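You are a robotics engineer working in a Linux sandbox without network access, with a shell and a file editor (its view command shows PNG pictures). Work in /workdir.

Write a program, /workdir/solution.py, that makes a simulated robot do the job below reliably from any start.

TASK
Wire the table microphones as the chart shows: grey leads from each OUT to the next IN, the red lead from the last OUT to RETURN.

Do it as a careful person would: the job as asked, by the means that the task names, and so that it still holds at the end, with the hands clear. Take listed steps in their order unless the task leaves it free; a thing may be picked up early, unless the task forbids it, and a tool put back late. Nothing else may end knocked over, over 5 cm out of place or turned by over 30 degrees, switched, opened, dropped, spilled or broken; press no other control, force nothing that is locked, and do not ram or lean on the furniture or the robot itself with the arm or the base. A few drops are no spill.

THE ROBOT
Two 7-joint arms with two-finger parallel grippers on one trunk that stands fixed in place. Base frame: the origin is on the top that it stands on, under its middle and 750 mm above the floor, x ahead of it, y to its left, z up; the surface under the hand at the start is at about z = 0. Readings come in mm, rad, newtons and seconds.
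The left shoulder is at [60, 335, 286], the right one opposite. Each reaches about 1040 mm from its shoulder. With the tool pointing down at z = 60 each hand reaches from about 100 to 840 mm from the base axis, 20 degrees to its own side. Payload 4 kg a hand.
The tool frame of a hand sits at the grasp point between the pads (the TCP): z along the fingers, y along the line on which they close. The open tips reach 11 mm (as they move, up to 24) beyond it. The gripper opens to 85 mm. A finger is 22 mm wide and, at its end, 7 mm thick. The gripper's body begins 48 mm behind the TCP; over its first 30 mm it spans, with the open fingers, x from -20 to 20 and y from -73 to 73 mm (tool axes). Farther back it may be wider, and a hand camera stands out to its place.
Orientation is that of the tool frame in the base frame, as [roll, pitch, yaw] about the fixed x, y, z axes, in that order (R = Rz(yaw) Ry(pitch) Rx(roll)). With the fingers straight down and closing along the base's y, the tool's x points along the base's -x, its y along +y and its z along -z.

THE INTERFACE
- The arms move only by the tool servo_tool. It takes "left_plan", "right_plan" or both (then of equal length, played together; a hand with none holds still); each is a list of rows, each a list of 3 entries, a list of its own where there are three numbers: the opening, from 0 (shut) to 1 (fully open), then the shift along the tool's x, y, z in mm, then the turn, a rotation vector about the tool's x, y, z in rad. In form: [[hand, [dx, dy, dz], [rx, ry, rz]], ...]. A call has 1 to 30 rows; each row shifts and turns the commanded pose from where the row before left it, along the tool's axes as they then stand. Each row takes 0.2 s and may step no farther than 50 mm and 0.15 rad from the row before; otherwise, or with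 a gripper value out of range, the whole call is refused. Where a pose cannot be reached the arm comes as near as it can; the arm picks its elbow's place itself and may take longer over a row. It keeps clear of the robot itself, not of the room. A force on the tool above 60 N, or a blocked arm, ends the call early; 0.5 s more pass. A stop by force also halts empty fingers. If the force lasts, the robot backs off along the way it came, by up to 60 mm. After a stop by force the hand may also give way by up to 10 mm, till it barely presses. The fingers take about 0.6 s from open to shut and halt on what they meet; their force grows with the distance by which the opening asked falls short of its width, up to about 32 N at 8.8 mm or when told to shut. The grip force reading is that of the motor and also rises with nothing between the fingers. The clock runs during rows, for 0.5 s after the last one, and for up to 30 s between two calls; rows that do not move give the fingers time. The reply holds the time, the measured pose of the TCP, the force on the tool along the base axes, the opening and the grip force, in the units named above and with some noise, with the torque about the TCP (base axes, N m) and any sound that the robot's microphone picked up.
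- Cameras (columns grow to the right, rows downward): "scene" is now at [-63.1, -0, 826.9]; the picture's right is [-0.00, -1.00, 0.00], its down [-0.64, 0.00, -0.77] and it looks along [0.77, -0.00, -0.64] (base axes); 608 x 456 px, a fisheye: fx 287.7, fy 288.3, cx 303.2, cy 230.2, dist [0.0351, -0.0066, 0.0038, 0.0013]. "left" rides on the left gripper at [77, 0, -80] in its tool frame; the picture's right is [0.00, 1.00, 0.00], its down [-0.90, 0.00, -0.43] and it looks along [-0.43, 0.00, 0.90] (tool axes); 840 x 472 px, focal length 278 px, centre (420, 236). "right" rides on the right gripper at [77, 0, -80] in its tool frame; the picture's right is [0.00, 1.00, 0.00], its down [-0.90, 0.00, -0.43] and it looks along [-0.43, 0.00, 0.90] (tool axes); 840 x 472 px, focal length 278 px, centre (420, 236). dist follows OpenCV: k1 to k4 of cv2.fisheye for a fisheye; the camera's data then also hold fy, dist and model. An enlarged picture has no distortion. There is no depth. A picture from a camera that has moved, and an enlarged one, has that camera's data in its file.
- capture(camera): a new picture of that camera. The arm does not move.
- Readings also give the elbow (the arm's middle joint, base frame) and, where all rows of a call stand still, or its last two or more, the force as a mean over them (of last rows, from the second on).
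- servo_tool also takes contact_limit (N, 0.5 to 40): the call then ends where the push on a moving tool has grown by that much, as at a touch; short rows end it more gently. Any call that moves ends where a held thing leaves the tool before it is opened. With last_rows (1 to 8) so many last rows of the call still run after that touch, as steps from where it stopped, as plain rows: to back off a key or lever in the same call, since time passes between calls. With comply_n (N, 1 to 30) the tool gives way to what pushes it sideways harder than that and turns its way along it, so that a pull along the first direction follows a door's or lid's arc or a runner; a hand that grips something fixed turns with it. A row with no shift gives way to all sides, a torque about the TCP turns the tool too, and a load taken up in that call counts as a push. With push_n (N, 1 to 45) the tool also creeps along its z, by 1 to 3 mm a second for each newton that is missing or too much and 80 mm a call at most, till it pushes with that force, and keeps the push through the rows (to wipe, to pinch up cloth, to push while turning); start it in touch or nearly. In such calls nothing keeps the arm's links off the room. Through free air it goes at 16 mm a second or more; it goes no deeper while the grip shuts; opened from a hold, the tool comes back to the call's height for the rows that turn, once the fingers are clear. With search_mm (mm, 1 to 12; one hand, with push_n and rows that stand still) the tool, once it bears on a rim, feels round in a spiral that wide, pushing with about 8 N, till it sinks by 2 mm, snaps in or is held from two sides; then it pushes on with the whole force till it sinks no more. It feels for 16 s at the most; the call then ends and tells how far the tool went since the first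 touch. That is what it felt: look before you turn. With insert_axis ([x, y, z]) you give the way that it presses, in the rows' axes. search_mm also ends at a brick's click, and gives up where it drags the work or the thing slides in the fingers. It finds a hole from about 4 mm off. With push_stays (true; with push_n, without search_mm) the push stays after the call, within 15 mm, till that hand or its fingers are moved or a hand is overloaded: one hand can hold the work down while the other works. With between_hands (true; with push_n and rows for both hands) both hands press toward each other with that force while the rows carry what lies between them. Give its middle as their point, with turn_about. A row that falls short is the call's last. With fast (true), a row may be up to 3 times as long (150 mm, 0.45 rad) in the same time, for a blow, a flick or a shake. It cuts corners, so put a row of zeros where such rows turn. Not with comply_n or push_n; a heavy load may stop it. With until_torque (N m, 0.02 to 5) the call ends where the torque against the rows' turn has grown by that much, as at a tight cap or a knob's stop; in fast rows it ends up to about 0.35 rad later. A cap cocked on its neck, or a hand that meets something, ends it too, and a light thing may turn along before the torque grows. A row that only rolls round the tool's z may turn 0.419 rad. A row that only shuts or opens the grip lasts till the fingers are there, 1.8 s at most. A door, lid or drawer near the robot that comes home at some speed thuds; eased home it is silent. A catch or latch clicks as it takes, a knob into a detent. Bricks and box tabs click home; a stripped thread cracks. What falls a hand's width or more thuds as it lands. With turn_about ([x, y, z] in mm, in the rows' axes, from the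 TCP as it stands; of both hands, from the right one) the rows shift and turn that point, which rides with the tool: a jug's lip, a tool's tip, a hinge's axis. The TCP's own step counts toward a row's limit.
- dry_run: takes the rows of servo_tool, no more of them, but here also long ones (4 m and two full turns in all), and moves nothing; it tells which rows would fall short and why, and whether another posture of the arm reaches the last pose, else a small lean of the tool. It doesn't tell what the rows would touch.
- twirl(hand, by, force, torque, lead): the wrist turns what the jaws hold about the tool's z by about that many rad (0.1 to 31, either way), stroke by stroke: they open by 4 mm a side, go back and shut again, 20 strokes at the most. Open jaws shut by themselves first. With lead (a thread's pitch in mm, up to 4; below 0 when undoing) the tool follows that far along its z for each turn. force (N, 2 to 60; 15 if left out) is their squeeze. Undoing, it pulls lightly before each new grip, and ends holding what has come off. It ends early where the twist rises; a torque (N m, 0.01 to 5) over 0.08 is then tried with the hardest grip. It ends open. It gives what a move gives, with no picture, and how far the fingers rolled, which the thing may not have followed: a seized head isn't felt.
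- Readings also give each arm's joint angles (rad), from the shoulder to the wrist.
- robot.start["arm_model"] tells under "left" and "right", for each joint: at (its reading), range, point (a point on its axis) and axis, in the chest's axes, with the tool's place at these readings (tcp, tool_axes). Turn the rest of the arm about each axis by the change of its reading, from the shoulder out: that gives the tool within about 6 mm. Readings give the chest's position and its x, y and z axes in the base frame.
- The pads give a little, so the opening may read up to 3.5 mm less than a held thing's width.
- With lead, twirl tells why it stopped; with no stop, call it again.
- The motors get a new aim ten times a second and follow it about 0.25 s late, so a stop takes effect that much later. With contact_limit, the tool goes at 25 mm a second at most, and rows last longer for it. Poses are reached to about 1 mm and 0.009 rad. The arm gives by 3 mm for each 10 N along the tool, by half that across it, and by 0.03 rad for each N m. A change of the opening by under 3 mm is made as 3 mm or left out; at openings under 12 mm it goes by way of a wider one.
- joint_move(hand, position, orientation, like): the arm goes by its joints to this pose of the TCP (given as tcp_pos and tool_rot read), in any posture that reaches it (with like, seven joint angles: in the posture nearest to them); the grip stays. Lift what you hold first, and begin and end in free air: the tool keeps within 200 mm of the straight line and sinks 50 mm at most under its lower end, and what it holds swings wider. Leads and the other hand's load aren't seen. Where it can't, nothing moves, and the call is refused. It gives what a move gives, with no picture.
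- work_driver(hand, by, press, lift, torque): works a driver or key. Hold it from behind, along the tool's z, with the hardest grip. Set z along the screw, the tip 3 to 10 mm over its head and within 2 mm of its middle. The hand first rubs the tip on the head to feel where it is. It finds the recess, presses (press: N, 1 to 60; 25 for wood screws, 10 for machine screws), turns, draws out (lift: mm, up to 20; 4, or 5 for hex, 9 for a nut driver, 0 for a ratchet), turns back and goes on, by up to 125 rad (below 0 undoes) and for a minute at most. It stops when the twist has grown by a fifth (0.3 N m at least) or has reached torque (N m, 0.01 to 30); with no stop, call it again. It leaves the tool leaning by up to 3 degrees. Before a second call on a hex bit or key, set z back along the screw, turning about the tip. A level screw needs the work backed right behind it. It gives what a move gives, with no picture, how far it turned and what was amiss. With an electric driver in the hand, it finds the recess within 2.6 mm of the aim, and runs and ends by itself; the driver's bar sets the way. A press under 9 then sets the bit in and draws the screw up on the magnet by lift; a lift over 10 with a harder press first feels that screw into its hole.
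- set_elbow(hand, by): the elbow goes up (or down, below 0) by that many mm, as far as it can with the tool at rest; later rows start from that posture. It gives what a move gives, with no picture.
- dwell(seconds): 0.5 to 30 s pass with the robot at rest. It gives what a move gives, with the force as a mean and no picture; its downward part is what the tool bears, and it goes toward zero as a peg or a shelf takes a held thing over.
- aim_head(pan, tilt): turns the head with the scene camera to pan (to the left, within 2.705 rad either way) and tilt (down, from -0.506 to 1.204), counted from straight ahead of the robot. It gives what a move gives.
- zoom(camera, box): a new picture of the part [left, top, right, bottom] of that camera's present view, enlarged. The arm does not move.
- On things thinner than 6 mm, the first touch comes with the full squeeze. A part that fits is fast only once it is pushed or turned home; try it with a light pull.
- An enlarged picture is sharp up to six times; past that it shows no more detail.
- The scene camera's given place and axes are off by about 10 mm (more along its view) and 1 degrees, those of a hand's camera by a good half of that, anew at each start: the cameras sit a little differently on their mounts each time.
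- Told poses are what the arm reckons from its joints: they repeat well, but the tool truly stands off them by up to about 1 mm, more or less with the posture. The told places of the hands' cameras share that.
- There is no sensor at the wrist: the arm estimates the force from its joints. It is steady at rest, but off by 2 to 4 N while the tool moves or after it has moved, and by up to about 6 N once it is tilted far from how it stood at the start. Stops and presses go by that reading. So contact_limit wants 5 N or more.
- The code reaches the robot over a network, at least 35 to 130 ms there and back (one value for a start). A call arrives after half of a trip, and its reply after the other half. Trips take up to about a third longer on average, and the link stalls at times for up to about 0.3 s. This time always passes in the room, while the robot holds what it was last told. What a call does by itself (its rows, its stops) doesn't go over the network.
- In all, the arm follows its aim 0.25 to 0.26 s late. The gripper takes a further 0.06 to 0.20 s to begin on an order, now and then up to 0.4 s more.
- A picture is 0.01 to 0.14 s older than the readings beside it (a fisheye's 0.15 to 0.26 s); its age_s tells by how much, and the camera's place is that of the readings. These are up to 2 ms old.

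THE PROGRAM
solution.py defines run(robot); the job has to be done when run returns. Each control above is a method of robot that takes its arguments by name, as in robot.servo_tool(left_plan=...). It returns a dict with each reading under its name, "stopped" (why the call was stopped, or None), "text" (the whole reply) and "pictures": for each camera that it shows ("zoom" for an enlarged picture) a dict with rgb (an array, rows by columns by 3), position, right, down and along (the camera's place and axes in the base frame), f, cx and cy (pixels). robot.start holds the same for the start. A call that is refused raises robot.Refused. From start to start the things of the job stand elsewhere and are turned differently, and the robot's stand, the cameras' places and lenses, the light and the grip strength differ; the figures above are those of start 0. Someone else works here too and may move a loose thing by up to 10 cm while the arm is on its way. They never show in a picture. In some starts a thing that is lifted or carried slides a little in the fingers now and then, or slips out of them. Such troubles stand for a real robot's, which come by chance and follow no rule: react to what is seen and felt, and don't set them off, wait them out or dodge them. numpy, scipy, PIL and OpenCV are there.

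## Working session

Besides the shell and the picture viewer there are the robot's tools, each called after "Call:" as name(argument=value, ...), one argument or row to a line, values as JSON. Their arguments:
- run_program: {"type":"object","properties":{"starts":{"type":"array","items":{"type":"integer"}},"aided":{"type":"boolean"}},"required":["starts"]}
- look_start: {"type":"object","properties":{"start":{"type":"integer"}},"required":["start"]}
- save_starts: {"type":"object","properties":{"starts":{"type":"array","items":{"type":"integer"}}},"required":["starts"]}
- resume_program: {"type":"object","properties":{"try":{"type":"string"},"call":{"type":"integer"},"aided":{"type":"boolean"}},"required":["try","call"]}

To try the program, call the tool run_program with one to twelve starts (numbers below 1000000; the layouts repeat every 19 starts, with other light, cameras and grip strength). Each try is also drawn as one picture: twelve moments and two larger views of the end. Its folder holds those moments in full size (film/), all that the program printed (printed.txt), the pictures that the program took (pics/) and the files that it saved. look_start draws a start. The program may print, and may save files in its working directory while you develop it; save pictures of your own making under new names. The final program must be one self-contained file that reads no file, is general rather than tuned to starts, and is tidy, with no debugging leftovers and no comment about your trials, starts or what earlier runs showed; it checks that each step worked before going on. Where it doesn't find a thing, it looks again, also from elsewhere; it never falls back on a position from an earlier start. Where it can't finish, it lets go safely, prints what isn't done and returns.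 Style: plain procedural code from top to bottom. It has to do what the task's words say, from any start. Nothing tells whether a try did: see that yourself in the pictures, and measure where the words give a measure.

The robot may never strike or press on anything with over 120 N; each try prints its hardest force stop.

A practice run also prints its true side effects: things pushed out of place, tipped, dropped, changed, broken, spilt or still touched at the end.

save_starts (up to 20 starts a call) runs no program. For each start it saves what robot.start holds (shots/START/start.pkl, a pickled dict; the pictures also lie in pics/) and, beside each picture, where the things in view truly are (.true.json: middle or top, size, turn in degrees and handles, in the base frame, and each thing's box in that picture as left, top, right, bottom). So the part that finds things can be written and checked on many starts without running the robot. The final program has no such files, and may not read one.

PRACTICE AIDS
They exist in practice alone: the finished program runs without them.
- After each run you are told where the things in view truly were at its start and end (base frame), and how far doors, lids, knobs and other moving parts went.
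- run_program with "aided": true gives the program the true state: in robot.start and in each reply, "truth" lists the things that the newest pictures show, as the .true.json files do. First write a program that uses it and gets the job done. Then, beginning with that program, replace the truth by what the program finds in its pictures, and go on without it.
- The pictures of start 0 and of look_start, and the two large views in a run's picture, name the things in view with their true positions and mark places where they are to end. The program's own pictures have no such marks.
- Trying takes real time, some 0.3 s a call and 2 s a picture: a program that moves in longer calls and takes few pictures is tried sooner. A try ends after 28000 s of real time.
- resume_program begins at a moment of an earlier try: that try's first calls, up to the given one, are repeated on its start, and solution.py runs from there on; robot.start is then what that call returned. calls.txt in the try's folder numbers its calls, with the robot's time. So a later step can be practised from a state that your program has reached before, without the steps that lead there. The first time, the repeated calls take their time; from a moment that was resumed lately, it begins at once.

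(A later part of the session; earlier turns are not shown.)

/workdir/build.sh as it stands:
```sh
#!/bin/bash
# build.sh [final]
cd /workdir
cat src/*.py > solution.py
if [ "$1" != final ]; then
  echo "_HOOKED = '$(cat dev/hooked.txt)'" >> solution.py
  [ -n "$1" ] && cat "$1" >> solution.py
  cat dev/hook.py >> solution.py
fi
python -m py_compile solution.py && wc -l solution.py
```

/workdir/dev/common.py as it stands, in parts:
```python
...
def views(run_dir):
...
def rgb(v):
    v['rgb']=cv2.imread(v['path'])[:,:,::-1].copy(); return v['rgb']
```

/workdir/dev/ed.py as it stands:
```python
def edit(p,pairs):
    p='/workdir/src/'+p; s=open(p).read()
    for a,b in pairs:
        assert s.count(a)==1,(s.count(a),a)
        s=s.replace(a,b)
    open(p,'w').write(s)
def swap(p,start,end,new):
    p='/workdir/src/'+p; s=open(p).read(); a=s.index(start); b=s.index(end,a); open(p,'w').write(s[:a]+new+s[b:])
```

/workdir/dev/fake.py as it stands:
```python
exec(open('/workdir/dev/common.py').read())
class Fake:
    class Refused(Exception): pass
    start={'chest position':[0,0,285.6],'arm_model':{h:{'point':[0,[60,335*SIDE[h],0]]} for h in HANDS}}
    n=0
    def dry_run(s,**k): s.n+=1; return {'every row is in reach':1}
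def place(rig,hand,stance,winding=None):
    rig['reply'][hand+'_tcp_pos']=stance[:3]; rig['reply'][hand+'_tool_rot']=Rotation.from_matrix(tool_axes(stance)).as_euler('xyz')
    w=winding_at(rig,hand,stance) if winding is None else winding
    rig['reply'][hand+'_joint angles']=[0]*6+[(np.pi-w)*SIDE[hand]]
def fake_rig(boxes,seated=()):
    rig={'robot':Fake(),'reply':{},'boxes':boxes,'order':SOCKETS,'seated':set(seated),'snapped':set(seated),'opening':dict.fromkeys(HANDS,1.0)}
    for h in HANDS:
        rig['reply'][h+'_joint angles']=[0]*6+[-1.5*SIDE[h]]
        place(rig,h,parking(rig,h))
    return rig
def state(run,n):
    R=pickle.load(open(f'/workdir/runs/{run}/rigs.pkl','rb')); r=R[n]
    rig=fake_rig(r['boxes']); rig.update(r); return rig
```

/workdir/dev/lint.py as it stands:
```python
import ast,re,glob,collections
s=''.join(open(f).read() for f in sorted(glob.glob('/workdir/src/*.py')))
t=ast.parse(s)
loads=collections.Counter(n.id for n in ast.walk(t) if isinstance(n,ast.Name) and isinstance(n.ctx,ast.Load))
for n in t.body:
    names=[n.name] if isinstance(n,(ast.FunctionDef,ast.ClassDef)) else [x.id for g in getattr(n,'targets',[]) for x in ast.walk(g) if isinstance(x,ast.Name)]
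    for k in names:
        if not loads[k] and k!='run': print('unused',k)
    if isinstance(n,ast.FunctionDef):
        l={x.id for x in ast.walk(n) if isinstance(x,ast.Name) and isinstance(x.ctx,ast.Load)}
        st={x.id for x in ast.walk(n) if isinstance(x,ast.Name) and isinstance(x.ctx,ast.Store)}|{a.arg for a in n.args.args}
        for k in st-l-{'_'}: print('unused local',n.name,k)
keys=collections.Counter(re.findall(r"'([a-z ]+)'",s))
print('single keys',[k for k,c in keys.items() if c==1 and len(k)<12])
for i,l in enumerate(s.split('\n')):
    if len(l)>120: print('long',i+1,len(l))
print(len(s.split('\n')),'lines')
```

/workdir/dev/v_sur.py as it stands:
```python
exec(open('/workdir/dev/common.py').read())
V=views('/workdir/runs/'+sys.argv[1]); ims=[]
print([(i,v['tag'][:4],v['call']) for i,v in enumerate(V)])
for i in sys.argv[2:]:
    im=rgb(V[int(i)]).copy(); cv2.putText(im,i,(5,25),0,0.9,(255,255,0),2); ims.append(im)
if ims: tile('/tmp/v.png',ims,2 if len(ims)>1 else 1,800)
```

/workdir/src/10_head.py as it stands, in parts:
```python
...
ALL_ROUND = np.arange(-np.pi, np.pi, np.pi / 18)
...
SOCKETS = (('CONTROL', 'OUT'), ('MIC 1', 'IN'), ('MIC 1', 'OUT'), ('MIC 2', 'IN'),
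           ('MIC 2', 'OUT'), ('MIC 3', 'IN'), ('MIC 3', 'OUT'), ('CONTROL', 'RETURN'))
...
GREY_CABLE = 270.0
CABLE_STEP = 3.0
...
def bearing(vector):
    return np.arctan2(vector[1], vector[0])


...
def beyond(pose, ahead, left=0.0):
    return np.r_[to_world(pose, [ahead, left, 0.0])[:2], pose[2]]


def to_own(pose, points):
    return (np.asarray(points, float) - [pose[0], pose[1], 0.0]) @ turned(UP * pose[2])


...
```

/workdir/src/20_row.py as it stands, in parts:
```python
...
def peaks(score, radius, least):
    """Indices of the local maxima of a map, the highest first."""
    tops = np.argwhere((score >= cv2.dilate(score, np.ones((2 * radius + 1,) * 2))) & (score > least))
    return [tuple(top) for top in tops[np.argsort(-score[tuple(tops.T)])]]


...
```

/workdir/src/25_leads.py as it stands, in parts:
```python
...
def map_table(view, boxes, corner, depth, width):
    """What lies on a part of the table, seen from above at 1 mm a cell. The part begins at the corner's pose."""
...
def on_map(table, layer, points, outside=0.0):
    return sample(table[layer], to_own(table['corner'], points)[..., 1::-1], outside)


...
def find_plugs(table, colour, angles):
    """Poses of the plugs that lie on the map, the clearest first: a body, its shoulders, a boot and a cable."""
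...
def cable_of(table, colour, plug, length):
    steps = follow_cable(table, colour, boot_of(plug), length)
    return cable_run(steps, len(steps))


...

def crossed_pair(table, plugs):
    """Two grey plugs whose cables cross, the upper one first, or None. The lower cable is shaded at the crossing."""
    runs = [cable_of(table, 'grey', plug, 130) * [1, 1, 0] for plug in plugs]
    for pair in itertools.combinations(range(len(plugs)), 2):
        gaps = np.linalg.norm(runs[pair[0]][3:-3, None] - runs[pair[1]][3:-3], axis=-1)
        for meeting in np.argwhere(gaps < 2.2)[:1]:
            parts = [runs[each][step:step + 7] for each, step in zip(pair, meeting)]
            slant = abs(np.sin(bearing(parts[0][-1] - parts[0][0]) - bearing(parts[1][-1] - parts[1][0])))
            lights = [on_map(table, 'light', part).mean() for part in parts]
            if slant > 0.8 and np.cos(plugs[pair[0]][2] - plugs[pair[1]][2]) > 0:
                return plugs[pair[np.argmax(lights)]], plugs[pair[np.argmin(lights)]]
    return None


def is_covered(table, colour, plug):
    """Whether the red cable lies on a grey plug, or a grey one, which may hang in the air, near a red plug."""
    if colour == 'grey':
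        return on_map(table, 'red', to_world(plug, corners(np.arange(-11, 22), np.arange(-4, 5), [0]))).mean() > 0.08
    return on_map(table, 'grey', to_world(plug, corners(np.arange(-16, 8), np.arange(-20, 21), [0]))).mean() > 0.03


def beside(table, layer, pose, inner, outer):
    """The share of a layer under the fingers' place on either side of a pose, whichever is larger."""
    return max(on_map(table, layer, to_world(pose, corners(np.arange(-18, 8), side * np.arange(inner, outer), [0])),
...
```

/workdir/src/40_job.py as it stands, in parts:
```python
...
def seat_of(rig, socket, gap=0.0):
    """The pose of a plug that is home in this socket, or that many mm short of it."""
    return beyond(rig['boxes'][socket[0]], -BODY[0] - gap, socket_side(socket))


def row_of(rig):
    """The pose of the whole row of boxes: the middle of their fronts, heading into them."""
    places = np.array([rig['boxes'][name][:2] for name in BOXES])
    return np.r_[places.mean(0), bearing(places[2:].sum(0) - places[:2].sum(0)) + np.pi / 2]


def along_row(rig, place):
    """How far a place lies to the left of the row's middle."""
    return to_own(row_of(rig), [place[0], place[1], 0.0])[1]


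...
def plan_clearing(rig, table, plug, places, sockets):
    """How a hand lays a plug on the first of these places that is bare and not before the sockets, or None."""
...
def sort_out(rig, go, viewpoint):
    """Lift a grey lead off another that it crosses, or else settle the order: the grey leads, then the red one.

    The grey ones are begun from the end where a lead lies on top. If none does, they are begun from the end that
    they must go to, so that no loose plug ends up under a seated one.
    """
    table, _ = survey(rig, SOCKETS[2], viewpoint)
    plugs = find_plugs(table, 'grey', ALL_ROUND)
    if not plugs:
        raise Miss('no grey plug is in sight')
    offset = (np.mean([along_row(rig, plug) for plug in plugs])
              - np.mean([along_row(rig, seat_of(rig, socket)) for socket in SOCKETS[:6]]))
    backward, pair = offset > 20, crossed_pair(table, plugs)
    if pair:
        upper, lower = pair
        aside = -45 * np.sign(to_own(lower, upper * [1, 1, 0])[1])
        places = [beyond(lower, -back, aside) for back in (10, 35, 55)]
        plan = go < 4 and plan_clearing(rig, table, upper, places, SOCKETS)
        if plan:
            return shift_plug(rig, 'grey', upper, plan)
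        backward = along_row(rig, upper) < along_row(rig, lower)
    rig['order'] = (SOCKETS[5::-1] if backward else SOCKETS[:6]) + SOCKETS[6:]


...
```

View /tmp/v.png

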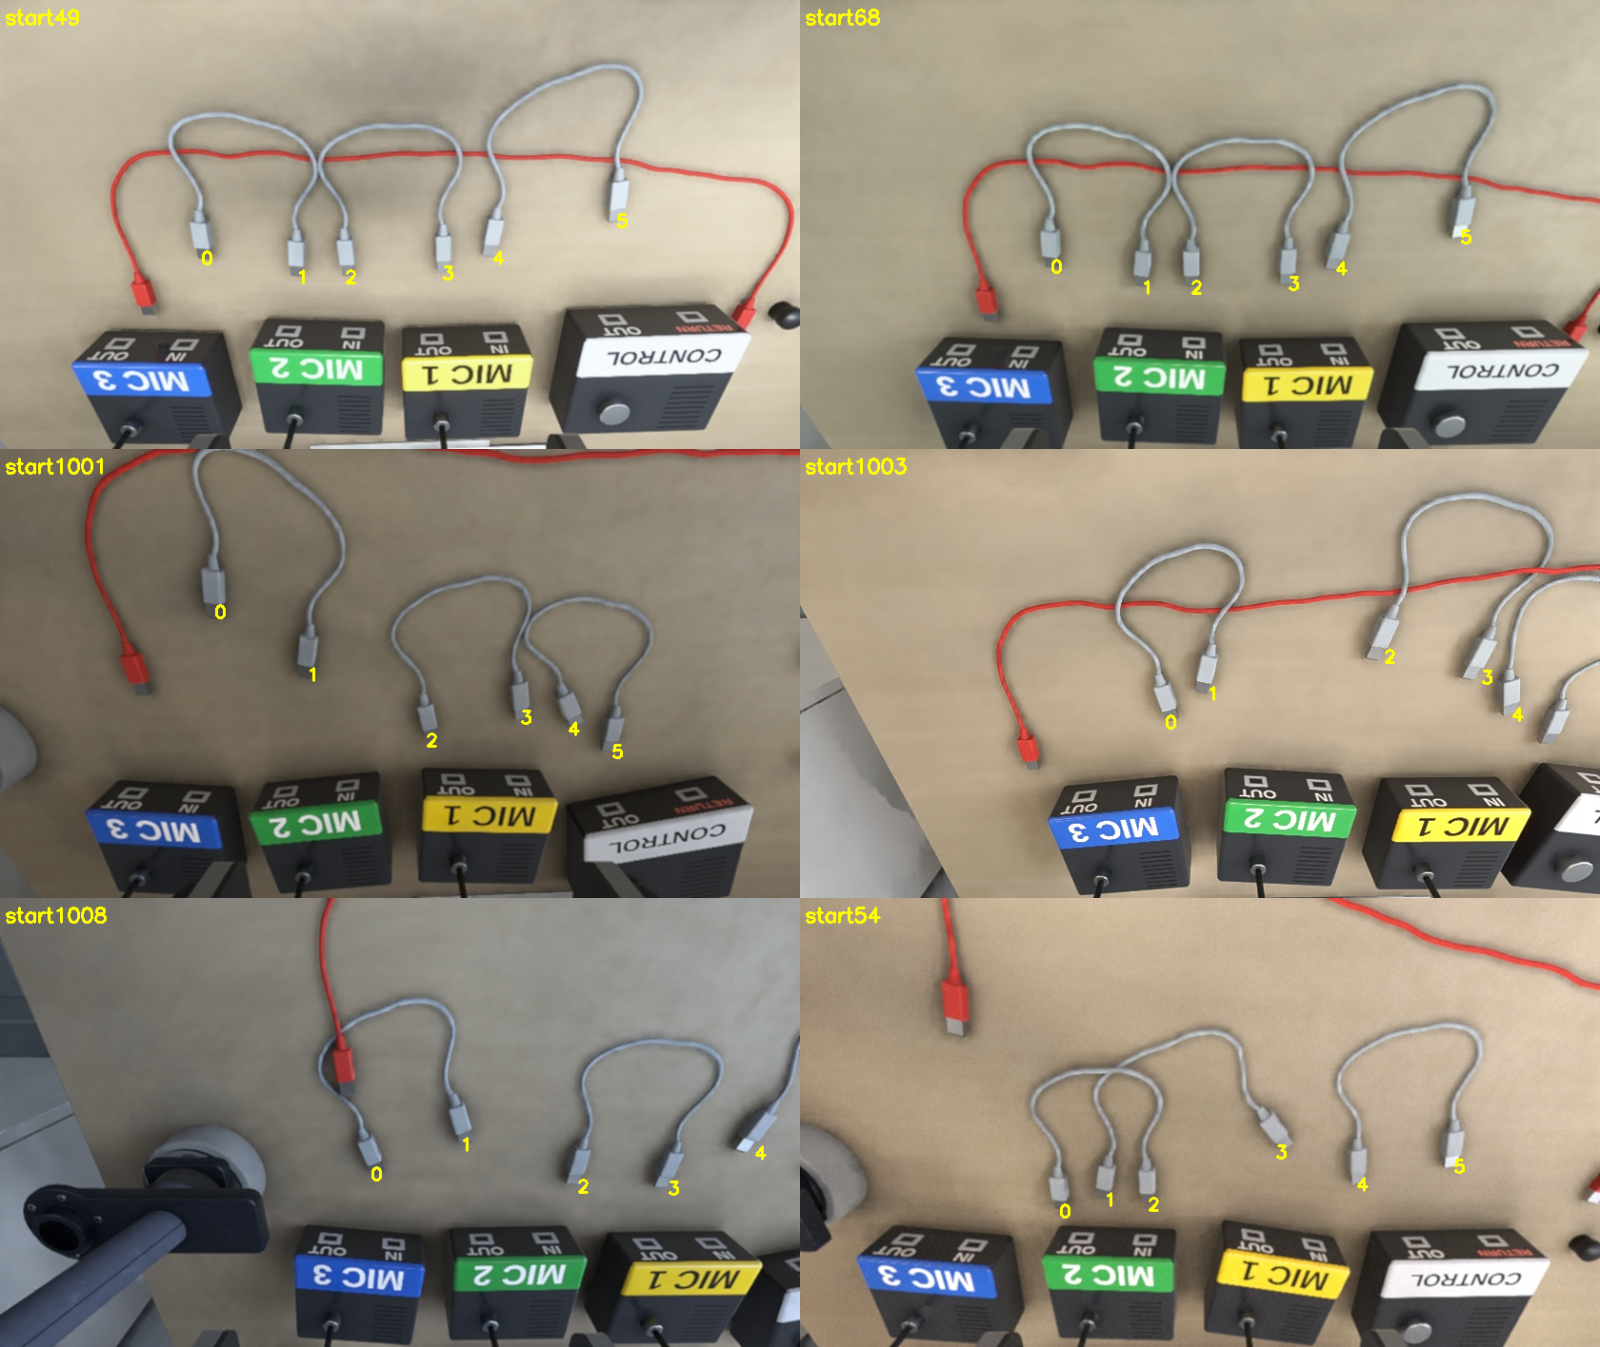

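```bash
cd /workdir && cat > /tmp/e.py <<'EOF'
exec(open('dev/ed.py').read())
s=open('src/25_leads.py').read()
a=s.index('def crossed_pair'); b=s.index('def is_covered')
s=s[:a]+'''def crossed_pair(table, plugs):
    """The crossing of two grey cables that is nearest to their plugs, or None. The lower cable is shaded there.

    Gives the two plugs and their cables' middles, the upper one's first, and whether a shifted plug can undo it.
    """
    runs, found = [cable_of(table, 'grey', plug, 170) * [1, 1, 0] for plug in plugs], []
    for pair in itertools.combinations(range(len(plugs)), 2):
        gaps = np.linalg.norm(runs[pair[0]][4:-4, None] - runs[pair[1]][4:-4], axis=-1)
        for meeting in peaks(-np.float32(gaps), 5, -2.2):
            parts = [runs[each][step:step + 9] for each, step in zip(pair, meeting)]
            slant = abs(np.sin(bearing(parts[0][-1] - parts[0][0]) - bearing(parts[1][-1] - parts[1][0])))
            lights = [on_map(table, 'light', part[1:-1]).mean() for part in parts]
            if slant > 0.8 or slant > 0.4 and np.ptp(lights) > 0.055:
                found.append((max(meeting), slant, pair if lights[0] > lights[1] else pair[::-1]))
    if not found:
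        return None
    step, slant, pair = min(found)
    upper, lower = [plugs[each] for each in pair]
    middles = [runs[each][int(GREY_CABLE / CABLE_STEP / 2)] for each in pair]
    return (upper, lower), middles, step < 37 and slant > 0.8 and np.cos(upper[2] - lower[2]) > 0


'''+s[b:]
open('src/25_leads.py','w').write(s)
edit('40_job.py',[('''        upper, lower = pair
''','''        (upper, lower), middles, can_undo = pair
'''),("plan = go < 4 and plan_clearing(rig, table, upper, places, SOCKETS)","plan = can_undo and go < 4 and plan_clearing(rig, table, upper, places, SOCKETS)"),
("backward = along_row(rig, upper) < along_row(rig, lower)","backward = along_row(rig, middles[0]) < along_row(rig, middles[1])")])
EOF
python /tmp/e.py && ./build.sh && cat > dev/t_ord.py <<'EOF'
exec(open('/workdir/dev/fake.py').read())
import os
for run in sys.argv[1:]:
    run,_,i=run.partition(':')
    if not os.path.exists(f'/workdir/runs/{run}/views.pkl'): continue
    V=views('/workdir/runs/'+run)
    idx=[int(i)] if i else [k for k,v in enumerate(V) if v['tag']=='survey' and not v.get('order',k)]
    for i in idx:
        v=V[i]; rgb(v); rig=fake_rig(v['boxes'])
        row=row_of(rig); m=to_own(row,v['target'])
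        table=map_table(v,rig['boxes'],beyond(row,m[0]-200,m[1]-350),420,700)
        plugs=find_plugs(table,'grey',ALL_ROUND)
        if not plugs: continue
        offset = (np.mean([along_row(rig, plug) for plug in plugs]) - np.mean([along_row(rig, seat_of(rig, socket)) for socket in SOCKETS[:6]]))
        r=crossed_pair(table,plugs)
        if r: print(run,i,len(plugs),round(offset),'undo' if r[2] else '-','backward' if along_row(rig,r[1][0])<along_row(rig,r[1][1]) else 'forward')
EOF
python dev/t_ord.py 030_start35 030_start54 030_start73 030_start92 029_start54 035_start1002 035_start1004 031_start49 033_start68 $(ls runs | grep -E 'start(11|30)$')
```

```text
1452 solution.py
030_start35 0 6 89 undo forward
030_start35 2 6 37 - backward
030_start54 0 6 90 undo forward
030_start54 2 6 36 - backward
030_start73 0 6 64 undo forward
030_start73 2 6 32 - backward
030_start92 0 6 55 undo forward
030_start92 2 6 31 - backward
029_start54 0 6 89 undo forward
035_start1002 5 6 -14 undo backward
035_start1002 7 6 -13 undo backward
035_start1002 9 6 2 - backward
035_start1004 0 6 45 undo forward
035_start1004 1 6 46 undo forward
035_start1004 2 6 56 undo forward
035_start1004 5 6 90 undo backward
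035_start1004 7 6 110 undo forward
035_start1004 9 6 101 - backward
```

```bash
cd /workdir && python dev/lint.py; ./build.sh dev/scramble.py
```

```text
unused local reachable plan
single keys ['cx', 'cy', 'xyz', 'stopped', 'point', 'down', 'along', 'position', 'snap', 'heard', ' ']
1370 lines
1486 solution.py
```

Call:
run_program(
  starts=[1002,1012,1013,1014,1015,1016,1017,1018,1019,1020,1021,1023],
)

```text
start 1002: the program ran to its end; ended at 676 s after 393 calls; force stops 0; side effects: none; picture: runs/036_start1002/film.png
truly, at the start (base frame, mm): short grey lead middle [552.0, 80.0, 3.0]; grey plug middle [591.0, -1.0, 7.0], turned 175.0 degrees; grey plug middle [501.0, 7.0, 7.0], turned 175.0 degrees; short grey lead middle [399.0, 146.0, 3.0]; grey plug middle [448.0, 71.0, 7.0], turned -177.0 degrees; grey plug middle [358.0, 67.0, 7.0], turned -177.0 degrees; short grey lead middle [207.0, 98.0, 3.0]; grey plug middle [245.0, 20.0, 7.0], turned 179.0 degrees; grey plug middle [155.0, 22.0, 7.0], turned 179.0 degrees; long red lead middle [448.0, 248.0, 2.0]; red plug middle [768.0, 138.0, 7.0], turned -178.0 degrees; red plug middle [138.0, 114.0, 7.0], turned -178.0 degrees; yellow table microphone middle [474.0, -139.0, 126.0], turned 179.0 degrees; wiring chart middle [400.0, -335.0, 133.0], turned 180.0 degrees; green table microphone middle [298.0, -130.0, 126.0], turned 177.0 degrees; control unit middle [678.0, -119.0, 39.0], turned -173.0 degrees
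truly, at the end (base frame, mm): short grey lead middle [407.0, -21.0, 20.0]; grey plug middle [407.0, 50.0, 7.0], turned -49.0 degrees; grey plug middle [485.0, 32.0, 9.0], turned -15.0 degrees; short grey lead middle [396.0, 36.0, 21.0]; grey plug middle [442.0, -44.0, 30.0], turned 179.0 degrees; grey plug middle [332.0, -33.0, 30.0], turned -177.0 degrees; short grey lead middle [228.0, 35.0, 20.0]; grey plug middle [268.0, -33.0, 30.0], turned 179.0 degrees; grey plug middle [176.0, -51.0, 30.0], turned 174.0 degrees; long red lead middle [448.0, 248.0, 2.0]; red plug middle [768.0, 138.0, 7.0], turned -178.0 degrees; red plug middle [138.0, 114.0, 7.0], turned -178.0 degrees; wiring chart middle [400.0, -335.0, 133.0], turned 180.0 degrees; yellow table microphone middle [474.0, -139.0, 126.0], turned 179.0 degrees
MIC 1 IN - the fingers met something on the way down
MIC 1 IN - the lead lies where no hand can take it
MIC 1 IN - the lead lies where no hand can take it
MIC 1 IN - the fingers met something on the way down
MIC 1 IN - the lead lies where no hand can take it
MIC 1 IN - the lead lies where no hand can take it
MIC 1 IN - the lead lies where no hand can take it
MIC 1 IN - the lead lies where no hand can take it
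MIC 1 IN - the lead lies where no hand can take it
MIC 1 IN - the lead lies where no hand can take it
MIC 1 IN - the lead lies where no hand can take it
Not plugged in: CONTROL OUT, MIC 1 IN, MIC 3 OUT, CONTROL RETURN
real 653 cpu 143

start 1012: the program ran to its end; ended at 548 s after 359 calls; force stops 0; side effects: none; picture: runs/036_start1012/film.png
truly, at the start (base frame, mm): short grey lead middle [644.0, 84.0, 3.0]; grey plug middle [669.0, -2.0, 7.0], turned 166.0 degrees; grey plug middle [582.0, 19.0, 7.0], turned 166.0 degrees; short grey lead middle [426.0, 162.0, 3.0]; grey plug middle [464.0, 81.0, 7.0], turned 175.0 degrees; grey plug middle [374.0, 88.0, 7.0], turned 175.0 degrees; short grey lead middle [161.0, 95.0, 3.0]; grey plug middle [228.0, 39.0, 7.0], turned -157.0 degrees; grey plug middle [145.0, 4.0, 7.0], turned -157.0 degrees; long red lead middle [417.0, 199.0, 2.0]; red plug middle [725.0, 63.0, 7.0], turned 177.0 degrees; red plug middle [96.0, 93.0, 7.0], turned 177.0 degrees; wiring chart middle [413.0, -331.0, 133.0], turned 179.0 degrees; yellow table microphone middle [456.0, -140.0, 126.0], turned -176.0 degrees; green table microphone middle [297.0, -134.0, 126.0], turned -177.0 degrees; control unit middle [650.0, -137.0, 39.0], turned -169.0 degrees
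truly, at the end (base frame, mm): short grey lead middle [535.0, 20.0, 20.0]; grey plug middle [597.0, -69.0, 30.0], turned -169.0 degrees; grey plug middle [482.0, -43.0, 30.0], turned -176.0 degrees; short grey lead middle [368.0, 33.0, 21.0]; grey plug middle [416.0, -49.0, 30.0], turned -176.0 degrees; grey plug middle [326.0, -39.0, 30.0], turned -177.0 degrees; short grey lead middle [223.0, 27.0, 20.0]; grey plug middle [260.0, -42.0, 30.0], turned -177.0 degrees; grey plug middle [175.0, -58.0, 30.0], turned 171.0 degrees; long red lead middle [415.0, 109.0, 7.0]; red plug middle [676.0, -54.0, 30.0], turned -170.0 degrees; red plug middle [110.0, -48.0, 30.0], turned 171.0 degrees; wiring chart middle [413.0, -331.0, 133.0], turned 179.0 degrees; yellow table microphone middle [456.0, -140.0, 126.0], turned -176.0 degrees; green table microphone middle [298.0, -134.0, 126.0], turned -177.0 degrees
All eight plugs are in.
real 521 cpu 65

start 1013: the program ran to its end; ended at 469 s after 287 calls; force stops 0; side effects: none; picture: runs/036_start1013/film.png
truly, at the start (base frame, mm): short grey lead middle [583.0, 114.0, 3.0]; grey plug middle [618.0, 32.0, 7.0], turned 173.0 degrees; grey plug middle [529.0, 43.0, 7.0], turned 173.0 degrees; short grey lead middle [452.0, 141.0, 4.0]; grey plug middle [454.0, 49.0, 7.0], turned 153.0 degrees; grey plug middle [378.0, 97.0, 7.0], turned 153.0 degrees; short grey lead middle [258.0, 80.0, 3.0]; grey plug middle [300.0, 1.0, 7.0], turned 178.0 degrees; grey plug middle [210.0, 5.0, 7.0], turned 178.0 degrees; long red lead middle [383.0, 159.0, 3.0]; red plug middle [687.0, 17.0, 7.0], turned 176.0 degrees; red plug middle [58.0, 58.0, 7.0], turned 176.0 degrees; green table microphone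 middle [320.0, -131.0, 126.0], turned -177.0 degrees; yellow table microphone middle [475.0, -151.0, 126.0], turned 176.0 degrees; wiring chart middle [400.0, -335.0, 133.0], turned 180.0 degrees; blue table microphone middle [148.0, -136.0, 126.0], turned 179.0 degrees
truly, at the end (base frame, mm): short grey lead middle [556.0, 20.0, 21.0]; grey plug middle [600.0, -56.0, 30.0], turned -175.0 degrees; grey plug middle [514.0, -59.0, 30.0], turned 176.0 degrees; short grey lead middle [399.0, 31.0, 15.0]; grey plug middle [448.0, -55.0, 30.0], turned 177.0 degrees; grey plug middle [349.0, -35.0, 30.0], turned -177.0 degrees; short grey lead middle [231.0, 36.0, 20.0]; grey plug middle [283.0, -39.0, 30.0], turned -177.0 degrees; grey plug middle [182.0, -43.0, 30.0], turned 179.0 degrees; long red lead middle [429.0, 80.0, 8.0]; red plug middle [680.0, -49.0, 30.0], turned -175.0 degrees; red plug middle [116.0, -42.0, 30.0], turned 179.0 degrees; wiring chart middle [400.0, -335.0, 133.0], turned 180.0 degrees; yellow table microphone middle [475.0, -151.0, 126.0], turned 176.0 degrees; green table microphone middle [320.0, -131.0, 126.0], turned -177.0 degrees
All eight plugs are in.
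real 466 cpu 60

start 1014: the program ran to its end; ended at 511 s after 347 calls; force stops 0; side effects: none; picture: runs/036_start1014/film.png
truly, at the start (base frame, mm): short grey lead middle [625.0, 68.0, 3.0]; grey plug middle [671.0, -9.0, 7.0], turned -179.0 degrees; grey plug middle [581.0, -10.0, 7.0], turned -179.0 degrees; short grey lead middle [415.0, 69.0, 3.0]; grey plug middle [451.0, -12.0, 7.0], turned 174.0 degrees; grey plug middle [362.0, -3.0, 7.0], turned 174.0 degrees; short grey lead middle [266.0, 154.0, 3.0]; grey plug middle [313.0, 78.0, 7.0], turned -178.0 degrees; grey plug middle [223.0, 75.0, 7.0], turned -178.0 degrees; long red lead middle [457.0, 254.0, 2.0]; red plug middle [751.0, 87.0, 7.0], turned 171.0 degrees; red plug middle [128.0, 181.0, 7.0], turned 171.0 degrees; yellow table microphone middle [475.0, -138.0, 126.0], turned 180.0 degrees; green table microphone middle [314.0, -140.0, 126.0], turned -176.0 degrees; wiring chart middle [408.0, -333.0, 133.0], turned 179.0 degrees; control unit middle [648.0, -118.0, 39.0], turned 179.0 degrees
truly, at the end (base frame, mm): short grey lead middle [559.0, 35.0, 20.0]; grey plug middle [610.0, -40.0, 30.0], turned 179.0 degrees; grey plug middle [508.0, -43.0, 30.0], turned -180.0 degrees; short grey lead middle [389.0, 33.0, 20.0]; grey plug middle [442.0, -43.0, 30.0], turned -180.0 degrees; grey plug middle [340.0, -43.0, 30.0], turned -176.0 degrees; short grey lead middle [225.0, 19.0, 20.0]; grey plug middle [275.0, -48.0, 30.0], turned -176.0 degrees; grey plug middle [181.0, -67.0, 30.0], turned 175.0 degrees; long red lead middle [417.0, 108.0, 7.0]; red plug middle [690.0, -42.0, 30.0], turned 179.0 degrees; red plug middle [115.0, -61.0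, 30.0], turned 175.0 degrees; wiring chart middle [408.0, -333.0, 133.0], turned 179.0 degrees; yellow table microphone middle [475.0, -138.0, 126.0], turned -180.0 degrees; green table microphone middle [314.0, -140.0, 126.0], turned -176.0 degrees
All eight plugs are in.
real 516 cpu 74

start 1015: the program ran to its end; ended at 600 s after 368 calls; force stops 0; side effects: none; picture: runs/036_start1015/film.png
truly, at the start (base frame, mm): short grey lead middle [598.0, 90.0, 3.0]; grey plug middle [663.0, 28.0, 7.0], turned -164.0 degrees; grey plug middle [576.0, 4.0, 7.0], turned -164.0 degrees; short grey lead middle [374.0, 91.0, 3.0]; grey plug middle [448.0, 41.0, 7.0], turned -154.0 degrees; grey plug middle [367.0, 2.0, 7.0], turned -154.0 degrees; short grey lead middle [225.0, 84.0, 3.0]; grey plug middle [286.0, 18.0, 7.0], turned -167.0 degrees; grey plug middle [198.0, -2.0, 7.0], turned -167.0 degrees; long red lead middle [408.0, 187.0, 2.0]; red plug middle [738.0, 116.0, 7.0], turned -171.0 degrees; red plug middle [116.0, 19.0, 7.0], turned -171.0 degrees; yellow table microphone middle [475.0, -128.0, 126.0], turned 177.0 degrees; green table microphone middle [303.0, -138.0, 126.0], turned 180.0 degrees; wiring chart middle [400.0, -335.0, 133.0], turned 180.0 degrees; control unit middle [664.0, -138.0, 39.0], turned 174.0 degrees
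truly, at the end (base frame, mm): short grey lead middle [580.0, 29.0, 21.0]; grey plug middle [633.0, -57.0, 30.0], turned 174.0 degrees; grey plug middle [513.0, -36.0, 30.0], turned 177.0 degrees; short grey lead middle [391.0, 38.0, 22.0]; grey plug middle [447.0, -33.0, 30.0], turned 178.0 degrees; grey plug middle [336.0, -43.0, 30.0], turned -180.0 degrees; short grey lead middle [231.0, 28.0, 20.0]; grey plug middle [270.0, -44.0, 30.0], turned -180.0 degrees; grey plug middle [188.0, -54.0, 30.0], turned 173.0 degrees; long red lead middle [423.0, 100.0, 7.0]; red plug middle [712.0, -65.0, 30.0], turned 175.0 degrees; red plug middle [123.0, -46.0, 30.0], turned 173.0 degrees; wiring chart middle [400.0, -335.0, 133.0], turned 180.0 degrees; yellow table microphone middle [476.0, -128.0, 126.0], turned 177.0 degrees; green table microphone middle [303.0, -138.0, 126.0], turned -180.0 degrees
MIC 3 IN - the fingers met something on the way down
All eight plugs are in.
real 556 cpu 79

start 1016: the program ran to its end; ended at 460 s after 291 calls; force stops 0; side effects: none; picture: runs/036_start1016/film.png
truly, at the start (base frame, mm): short grey lead middle [535.0, 68.0, 3.0]; grey plug middle [578.0, -11.0, 7.0], turned 179.0 degrees; grey plug middle [488.0, -9.0, 7.0], turned 179.0 degrees; short grey lead middle [363.0, 100.0, 3.0]; grey plug middle [438.0, 51.0, 7.0], turned -153.0 degrees; grey plug middle [357.0, 11.0, 7.0], turned -153.0 degrees; short grey lead middle [212.0, 77.0, 3.0]; grey plug middle [256.0, -1.0, 7.0], turned 179.0 degrees; grey plug middle [166.0, 0.0, 7.0], turned 180.0 degrees; long red lead middle [415.0, 138.0, 2.0]; red plug middle [714.0, -19.0, 7.0], turned 173.0 degrees; red plug middle [88.0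, 53.0, 7.0], turned 173.0 degrees; yellow table microphone middle [470.0, -146.0, 126.0], turned 178.0 degrees; wiring chart middle [398.0, -331.0, 133.0], turned 179.0 degrees; green table microphone middle [309.0, -136.0, 126.0], turned -178.0 degrees; control unit middle [652.0, -134.0, 39.0], turned 179.0 degrees
truly, at the end (base frame, mm): short grey lead middle [562.0, 21.0, 21.0]; grey plug middle [613.0, -57.0, 30.0], turned 179.0 degrees; grey plug middle [506.0, -53.0, 30.0], turned 178.0 degrees; short grey lead middle [391.0, 30.0, 20.0]; grey plug middle [440.0, -51.0, 30.0], turned 178.0 degrees; grey plug middle [338.0, -41.0, 30.0], turned -178.0 degrees; short grey lead middle [231.0, 32.0, 20.0]; grey plug middle [272.0, -43.0, 30.0], turned -178.0 degrees; grey plug middle [190.0, -47.0, 30.0], turned 178.0 degrees; long red lead middle [415.0, 103.0, 7.0]; red plug middle [694.0, -58.0, 30.0], turned 179.0 degrees; red plug middle [124.0, -45.0, 30.0], turned 178.0 degrees; wiring chart middle [398.0, -331.0, 133.0], turned 179.0 degrees; yellow table microphone middle [470.0, -146.0, 126.0], turned 178.0 degrees; green table microphone middle [309.0, -136.0, 126.0], turned -178.0 degrees
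All eight plugs are in.
real 446 cpu 61

start 1017: the program ran to its end; ended at 599 s after 379 calls; force stops 0; side effects: none; picture: runs/036_start1017/film.png
truly, at the start (base frame, mm): short grey lead middle [529.0, 96.0, 5.0]; grey plug middle [593.0, 34.0, 7.0], turned -157.0 degrees; grey plug middle [510.0, -1.0, 7.0], turned -157.0 degrees; short grey lead middle [440.0, 173.0, 3.0]; grey plug middle [474.0, 91.0, 7.0], turned 172.0 degrees; grey plug middle [385.0, 102.0, 7.0], turned 172.0 degrees; short grey lead middle [278.0, 162.0, 4.0]; grey plug middle [295.0, 74.0, 7.0], turned 161.0 degrees; grey plug middle [210.0, 104.0, 7.0], turned 162.0 degrees; long red lead middle [479.0, 99.0, 2.0]; red plug middle [787.0, -39.0, 7.0], turned 177.0 degrees; red plug middle [158.0, -5.0, 7.0], turned 177.0 degrees; yellow table microphone middle [470.0, -141.0, 126.0], turned 172.0 degrees; wiring chart middle [405.0, -334.0, 133.0], turned -179.0 degrees; green table microphone middle [303.0, -138.0, 126.0], turned 180.0 degrees; control unit middle [668.0, -127.0, 39.0], turned 179.0 degrees
truly, at the end (base frame, mm): short grey lead middle [586.0, 30.0, 21.0]; grey plug middle [630.0, -50.0, 30.0], turned 179.0 degrees; grey plug middle [516.0, -52.0, 30.0], turned 172.0 degrees; short grey lead middle [393.0, 31.0, 22.0]; grey plug middle [450.0, -43.0, 30.0], turned 173.0 degrees; grey plug middle [332.0, -46.0, 30.0], turned -176.0 degrees; short grey lead middle [224.0, 21.0, 21.0]; grey plug middle [267.0, -52.0, 30.0], turned -176.0 degrees; grey plug middle [178.0, -61.0, 30.0], turned 173.0 degrees; long red lead middle [431.0, 82.0, 7.0]; red plug middle [113.0, -53.0, 30.0], turned 173.0 degrees; wiring chart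 middle [405.0, -334.0, 133.0], turned -179.0 degrees; yellow table microphone middle [471.0, -141.0, 126.0], turned 172.0 degrees; green table microphone middle [307.0, -143.0, 126.0], turned -175.0 degrees
All eight plugs are in.
real 592 cpu 74

start 1018: the program ran to its end; ended at 700 s after 411 calls; force stops 0; side effects: none; picture: runs/036_start1018/film.png
truly, at the start (base frame, mm): short grey lead middle [217.0, 106.0, 4.0]; grey plug middle [279.0, 166.0, 7.0], turned -82.0 degrees; grey plug middle [309.0, 56.0, 7.0], turned -97.0 degrees; short grey lead middle [247.0, -37.0, 5.0]; grey plug middle [324.0, 10.0, 7.0], turned -89.0 degrees; grey plug middle [325.0, -84.0, 7.0], turned -91.0 degrees; short grey lead middle [237.0, -161.0, 6.0]; grey plug middle [324.0, -132.0, 7.0], turned -99.0 degrees; grey plug middle [303.0, -218.0, 7.0], turned -99.0 degrees; long red lead middle [265.0, 30.0, 2.0]; red plug middle [416.0, 332.0, 7.0], turned -95.0 degrees; red plug middle [363.0, -295.0, 7.0], turned -95.0 degrees; green table microphone middle [483.0, -122.0, 126.0], turned -94.0 degrees; blue table microphone middle [492.0, -297.0, 126.0], turned -93.0 degrees; yellow table microphone middle [496.0, 30.0, 126.0], turned -90.0 degrees; control unit middle [462.0, 221.0, 39.0], turned -90.0 degrees
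truly, at the end (base frame, mm): short grey lead middle [318.0, 120.0, 21.0]; grey plug middle [386.0, 181.0, 30.0], turned -89.0 degrees; grey plug middle [403.0, 64.0, 30.0], turned -91.0 degrees; short grey lead middle [321.0, -38.0, 22.0]; grey plug middle [403.0, -2.0, 30.0], turned -90.0 degrees; grey plug middle [393.0, -83.0, 30.0], turned -94.0 degrees; short grey lead middle [321.0, -210.0, 21.0]; grey plug middle [389.0, -149.0, 30.0], turned -94.0 degrees; grey plug middle [404.0, -269.0, 30.0], turned -88.0 degrees; long red lead middle [277.0, -22.0, 7.0]; red plug middle [385.0, 261.0, 30.0], turned -90.0 degrees; red plug middle [406.0, -334.0, 30.0], turned -91.0 degrees; blue table microphone middle [499.0, -298.0, 126.0], turned -87.0 degrees; control unit middle [462.0, 221.0, 39.0], turned -90.0 degrees; grooved post middle [430.0, 515.0, 114.0], turned 90.0 degrees; green table microphone middle [485.0, -122.0, 126.0], turned -94.0 degrees
All eight plugs are in.
real 613 cpu 76

start 1019: the program ran to its end; ended at 474 s after 290 calls; force stops 0; side effects: none; picture: runs/036_start1019/film.png
truly, at the start (base frame, mm): short grey lead middle [595.0, 99.0, 3.0]; grey plug middle [664.0, 42.0, 7.0], turned -160.0 degrees; grey plug middle [579.0, 11.0, 7.0], turned -160.0 degrees; short grey lead middle [457.0, 111.0, 3.0]; grey plug middle [470.0, 22.0, 7.0], turned 158.0 degrees; grey plug middle [387.0, 56.0, 7.0], turned 158.0 degrees; short grey lead middle [290.0, 97.0, 3.0]; grey plug middle [328.0, 16.0, 7.0], turned 175.0 degrees; grey plug middle [238.0, 24.0, 7.0], turned 175.0 degrees; long red lead middle [433.0, 203.0, 2.0]; red plug middle [751.0, 91.0, 7.0], turned -178.0 degrees; red plug middle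 [122.0, 73.0, 7.0], turned -178.0 degrees; wiring chart middle [370.0, -339.0, 133.0], turned 179.0 degrees; yellow table microphone middle [479.0, -141.0, 126.0], turned 178.0 degrees; green table microphone middle [316.0, -141.0, 126.0], turned -174.0 degrees; control unit middle [661.0, -133.0, 39.0], turned -166.0 degrees
truly, at the end (base frame, mm): short grey lead middle [558.0, 19.0, 20.0]; grey plug middle [605.0, -68.0, 30.0], turned -166.0 degrees; grey plug middle [515.0, -48.0, 30.0], turned 178.0 degrees; short grey lead middle [392.0, 31.0, 20.0]; grey plug middle [449.0, -45.0, 30.0], turned 178.0 degrees; grey plug middle [339.0, -44.0, 30.0], turned -174.0 degrees; short grey lead middle [227.0, 25.0, 20.0]; grey plug middle [274.0, -51.0, 30.0], turned -174.0 degrees; grey plug middle [183.0, -53.0, 30.0], turned 177.0 degrees; long red lead middle [411.0, 114.0, 7.0]; red plug middle [683.0, -49.0, 30.0], turned -166.0 degrees; red plug middle [117.0, -49.0, 30.0], turned 177.0 degrees; wiring chart middle [370.0, -339.0, 133.0], turned 179.0 degrees; yellow table microphone middle [479.0, -141.0, 126.0], turned 178.0 degrees; green table microphone middle [316.0, -141.0, 126.0], turned -174.0 degrees
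All eight plugs are in.
real 448 cpu 57

start 1020: the program ran to its end; ended at 543 s after 331 calls; force stops 0; side effects: none; picture: runs/036_start1020/film.png
truly, at the start (base frame, mm): short grey lead middle [688.0, 66.0, 3.0]; grey plug middle [723.0, -16.0, 7.0], turned 173.0 degrees; grey plug middle [634.0, -5.0, 7.0], turned 173.0 degrees; short grey lead middle [491.0, 91.0, 3.0]; grey plug middle [550.0, 24.0, 7.0], turned -168.0 degrees; grey plug middle [462.0, 6.0, 7.0], turned -168.0 degrees; short grey lead middle [363.0, 121.0, 3.0]; grey plug middle [371.0, 32.0, 7.0], turned 155.0 degrees; grey plug middle [289.0, 69.0, 7.0], turned 156.0 degrees; long red lead middle [506.0, 185.0, 2.0]; red plug middle [820.0, 62.0, 7.0], turned 180.0 degrees; red plug middle [190.0, 65.0, 7.0], turned 180.0 degrees; yellow table microphone middle [515.0, -138.0, 126.0], turned 176.0 degrees; green table microphone middle [352.0, -141.0, 126.0], turned -176.0 degrees; wiring chart middle [564.0, -335.0, 133.0], turned -179.0 degrees; blue table microphone middle [176.0, -142.0, 126.0], turned 174.0 degrees
truly, at the end (base frame, mm): short grey lead middle [607.0, 10.0, 20.0]; grey plug middle [655.0, -87.0, 30.0], turned -169.0 degrees; grey plug middle [554.0, -46.0, 30.0], turned 176.0 degrees; short grey lead middle [432.0, 33.0, 21.0]; grey plug middle [488.0, -42.0, 30.0], turned 177.0 degrees; grey plug middle [378.0, -45.0, 30.0], turned -176.0 degrees; short grey lead middle [266.0, 26.0, 20.0]; grey plug middle [312.0, -50.0, 30.0], turned -175.0 degrees; grey plug middle [219.0, -52.0, 30.0], turned 174.0 degrees; long red lead middle [462.0, 98.0, 7.0]; red plug middle [733.0, -71.0, 30.0], turned -169.0 degrees;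 red plug middle [153.0, -44.0, 30.0], turned 174.0 degrees; wiring chart middle [564.0, -335.0, 133.0], turned -179.0 degrees; green table microphone middle [352.0, -141.0, 126.0], turned -175.0 degrees; yellow table microphone middle [515.0, -138.0, 126.0], turned 176.0 degrees
All eight plugs are in.
real 510 cpu 69

start 1021: the program ran to its end; ended at 531 s after 319 calls; force stops 0; side effects: none; picture: runs/036_start1021/film.png
truly, at the start (base frame, mm): short grey lead middle [552.0, 80.0, 3.0]; grey plug middle [591.0, -1.0, 7.0], turned 175.0 degrees; grey plug middle [501.0, 7.0, 7.0], turned 175.0 degrees; short grey lead middle [399.0, 146.0, 3.0]; grey plug middle [448.0, 71.0, 7.0], turned -177.0 degrees; grey plug middle [358.0, 67.0, 7.0], turned -177.0 degrees; short grey lead middle [207.0, 98.0, 3.0]; grey plug middle [245.0, 20.0, 7.0], turned 179.0 degrees; grey plug middle [155.0, 22.0, 7.0], turned 179.0 degrees; long red lead middle [448.0, 248.0, 2.0]; red plug middle [768.0, 138.0, 7.0], turned -178.0 degrees; red plug middle [138.0, 114.0, 7.0], turned -178.0 degrees; yellow table microphone middle [474.0, -139.0, 126.0], turned 179.0 degrees; green table microphone middle [298.0, -130.0, 126.0], turned 177.0 degrees; wiring chart middle [400.0, -335.0, 133.0], turned 180.0 degrees; control unit middle [678.0, -119.0, 39.0], turned -173.0 degrees
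truly, at the end (base frame, mm): short grey lead middle [565.0, 30.0, 20.0]; grey plug middle [629.0, -48.0, 30.0], turned -173.0 degrees; grey plug middle [509.0, -45.0, 30.0], turned 179.0 degrees; short grey lead middle [393.0, 36.0, 21.0]; grey plug middle [443.0, -44.0, 30.0], turned 179.0 degrees; grey plug middle [336.0, -37.0, 30.0], turned 177.0 degrees; short grey lead middle [230.0, 35.0, 20.0]; grey plug middle [270.0, -34.0, 30.0], turned 177.0 degrees; grey plug middle [176.0, -51.0, 30.0], turned 173.0 degrees; long red lead middle [418.0, 116.0, 7.0]; red plug middle [708.0, -38.0, 30.0], turned -173.0 degrees; red plug middle [110.0, -43.0, 30.0], turned 173.0 degrees; wiring chart middle [400.0, -335.0, 133.0], turned 180.0 degrees; yellow table microphone middle [474.0, -139.0, 126.0], turned 179.0 degrees
All eight plugs are in.
real 499 cpu 63

start 1023: the program ran to its end; ended at 684 s after 460 calls; force stops 0; side effects: none; picture: runs/036_start1023/film.png
truly, at the start (base frame, mm): short grey lead middle [571.0, 117.0, 3.0]; grey plug middle [633.0, 52.0, 7.0], turned -166.0 degrees; grey plug middle [545.0, 31.0, 7.0], turned -166.0 degrees; short grey lead middle [380.0, 91.0, 4.0]; grey plug middle [460.0, 62.0, 7.0], turned -141.0 degrees; grey plug middle [399.0, 0.0, 7.0], turned -141.0 degrees; short grey lead middle [306.0, 63.0, 4.0]; grey plug middle [337.0, -16.0, 7.0], turned 169.0 degrees; grey plug middle [248.0, -11.0, 7.0], turned 170.0 degrees; long red lead middle [523.0, 205.0, 2.0]; red plug middle [805.0, 18.0, 7.0], turned 168.0 degrees; red plug middle [190.0, 154.0, 7.0], turned 168.0 degrees; green table microphone middle [303.0, -138.0, 126.0], turned 180.0 degrees; yellow table microphone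 middle [469.0, -132.0, 126.0], turned 172.0 degrees; wiring chart middle [405.0, -337.0, 133.0], turned -179.0 degrees; blue table microphone middle [116.0, -148.0, 126.0], turned 176.0 degrees
truly, at the end (base frame, mm): short grey lead middle [569.0, 37.0, 21.0]; grey plug middle [620.0, -36.0, 30.0], turned -177.0 degrees; grey plug middle [515.0, -43.0, 30.0], turned 172.0 degrees; short grey lead middle [396.0, 37.0, 20.0]; grey plug middle [450.0, -34.0, 30.0], turned 172.0 degrees; grey plug middle [336.0, -43.0, 30.0], turned -180.0 degrees; short grey lead middle [223.0, 14.0, 20.0]; grey plug middle [270.0, -44.0, 30.0], turned -180.0 degrees; grey plug middle [169.0, -80.0, 30.0], turned 164.0 degrees; long red lead middle [431.0, 90.0, 7.0]; red plug middle [700.0, -31.0, 30.0], turned -177.0 degrees; red plug middle [106.0, -62.0, 30.0], turned 164.0 degrees; wiring chart middle [405.0, -337.0, 133.0], turned -179.0 degrees; yellow table microphone middle [469.0, -132.0, 126.0], turned 172.0 degrees; green table microphone middle [303.0, -138.0, 126.0], turned -180.0 degrees
Looking round - the fingers met something on the way down
Looking round - the fingers met something on the way down
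Looking round - the fingers met something on the way down
MIC 2 IN - the fingers met something on the way down
All eight plugs are in.
real 683 cpu 108
```

```bash
cd /workdir && python dev/v_sur.py 036_start1002 | cut -c1-1500; grep -nE "^> (serve|sort_out)|^  > (shift_plug|pull_cable|push_home)|Miss|!" runs/036_start1002/log.txt | cut -c1-150 | head -70
```

```text
[(0, 'surv', 11), (1, 'pick', 14), (2, 'surv', 24), (3, 'surv', 37), (4, 'pick', 40), (5, 'surv', 50), (6, 'surv', 61), (7, 'pick', 64), (8, 'surv', 78), (9, 'pick', 81), (10, 'surv', 93), (11, 'surv', 96), (12, 'meas', 101), (13, 'meas', 105), (14, 'pick', 107), (15, 'surv', 128), (16, 'meas', 133), (17, 'meas', 137), (18, 'pick', 139), (19, 'surv', 153), (20, 'meas', 158), (21, 'meas', 162), (22, 'pick', 164), (23, 'surv', 178), (24, 'surv', 189), (25, 'meas', 194), (26, 'meas', 198), (27, 'pick', 200), (28, 'surv', 215), (29, 'pick', 221), (30, 'surv', 228), (31, 'surv', 239), (32, 'pick', 245), (33, 'surv', 255), (34, 'surv', 266), (35, 'surv', 277), (36, 'surv', 288), (37, 'surv', 299), (38, 'surv', 310), (39, 'surv', 321), (40, 'surv', 324), (41, 'surv', 327), (42, 'surv', 336), (43, 'surv', 339), (44, 'surv', 354), (45, 'surv', 357), (46, 'surv', 360), (47, 'surv', 371), (48, 'surv', 374), (49, 'surv', 377), (50, 'surv', 388), (51, 'surv', 391)]
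177:> sort_out 1 0
200:  > shift_plug grey [583.3 -2.75 5.05]
219:> sort_out 2 0
237:> serve (MIC 3,IN) 1 0
294:  > push_home left (MIC 3,IN) 0.25 1.99
304:> serve (MIC 2,OUT) 1 0
367:  > push_home left (MIC 2,OUT) 0.25 1.79
375:> serve (MIC 2,IN) 1 0
433:  > push_home left (MIC 2,IN) 0.25 2.19
441:> serve (MIC 1,OUT) 1 0
474:  > pull_cable
484:> serve (MIC 1,OUT) 2 0
541:  > push_home left (MIC 1,OUT) 0.25 1.59
549:> serve (MIC 1,IN) 1 0
602:  > shift_plug grey [453.6 25.73 6.28]
619:> serve (MIC 1,IN) 2 1
644:  > pull_cable
654:> serve (MIC 1,IN) 3 0
694:  > shift_plug grey [402.9 2.11 3.13]
712:> serve (MIC 1,IN) 4 0
845:  > pull_cable
855:> serve (MIC 1,IN) 5 0
974:  > pull_cable
984:> serve (MIC 1,IN) 6 0
1101:  > pull_cable
1111:> serve (MIC 1,IN) 7 0
1230:  > pull_cable
1240:> serve (MIC 1,IN) 8 0
1359:  > pull_cable
1369:> serve (MIC 1,IN) 9 0
1488:  > pull_cable
1498:> serve (MIC 1,IN) 10 0
1617:> serve (MIC 1,IN) 11 1
1734:> serve (MIC 1,IN) 12 2
1847:  > pull_cable
1857:> serve (MIC 1,IN) 13 3
1978:> serve (MIC 1,IN) 14 4
2097:  > pull_cable
2111:> serve (MIC 1,IN) 15 0
2230:> serve (MIC 1,IN) 16 1
2353:> serve (MIC 1,IN) 17 2
2464:  > pull_cable
2474:> serve (MIC 1,IN) 18 0
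2593:> serve (MIC 1,IN) 19 1
2710:> serve (MIC 1,IN) 20 2
2731:  > pull_cable
2741:> serve (MIC 1,IN) 21 0
2860:> serve (MIC 1,IN) 22 1
```

```bash
cd /workdir && python dev/v_sur.py 036_start1002 8 10 23 24 28 30 31 33 34 51 >/dev/null
```

```text
(no output)
```

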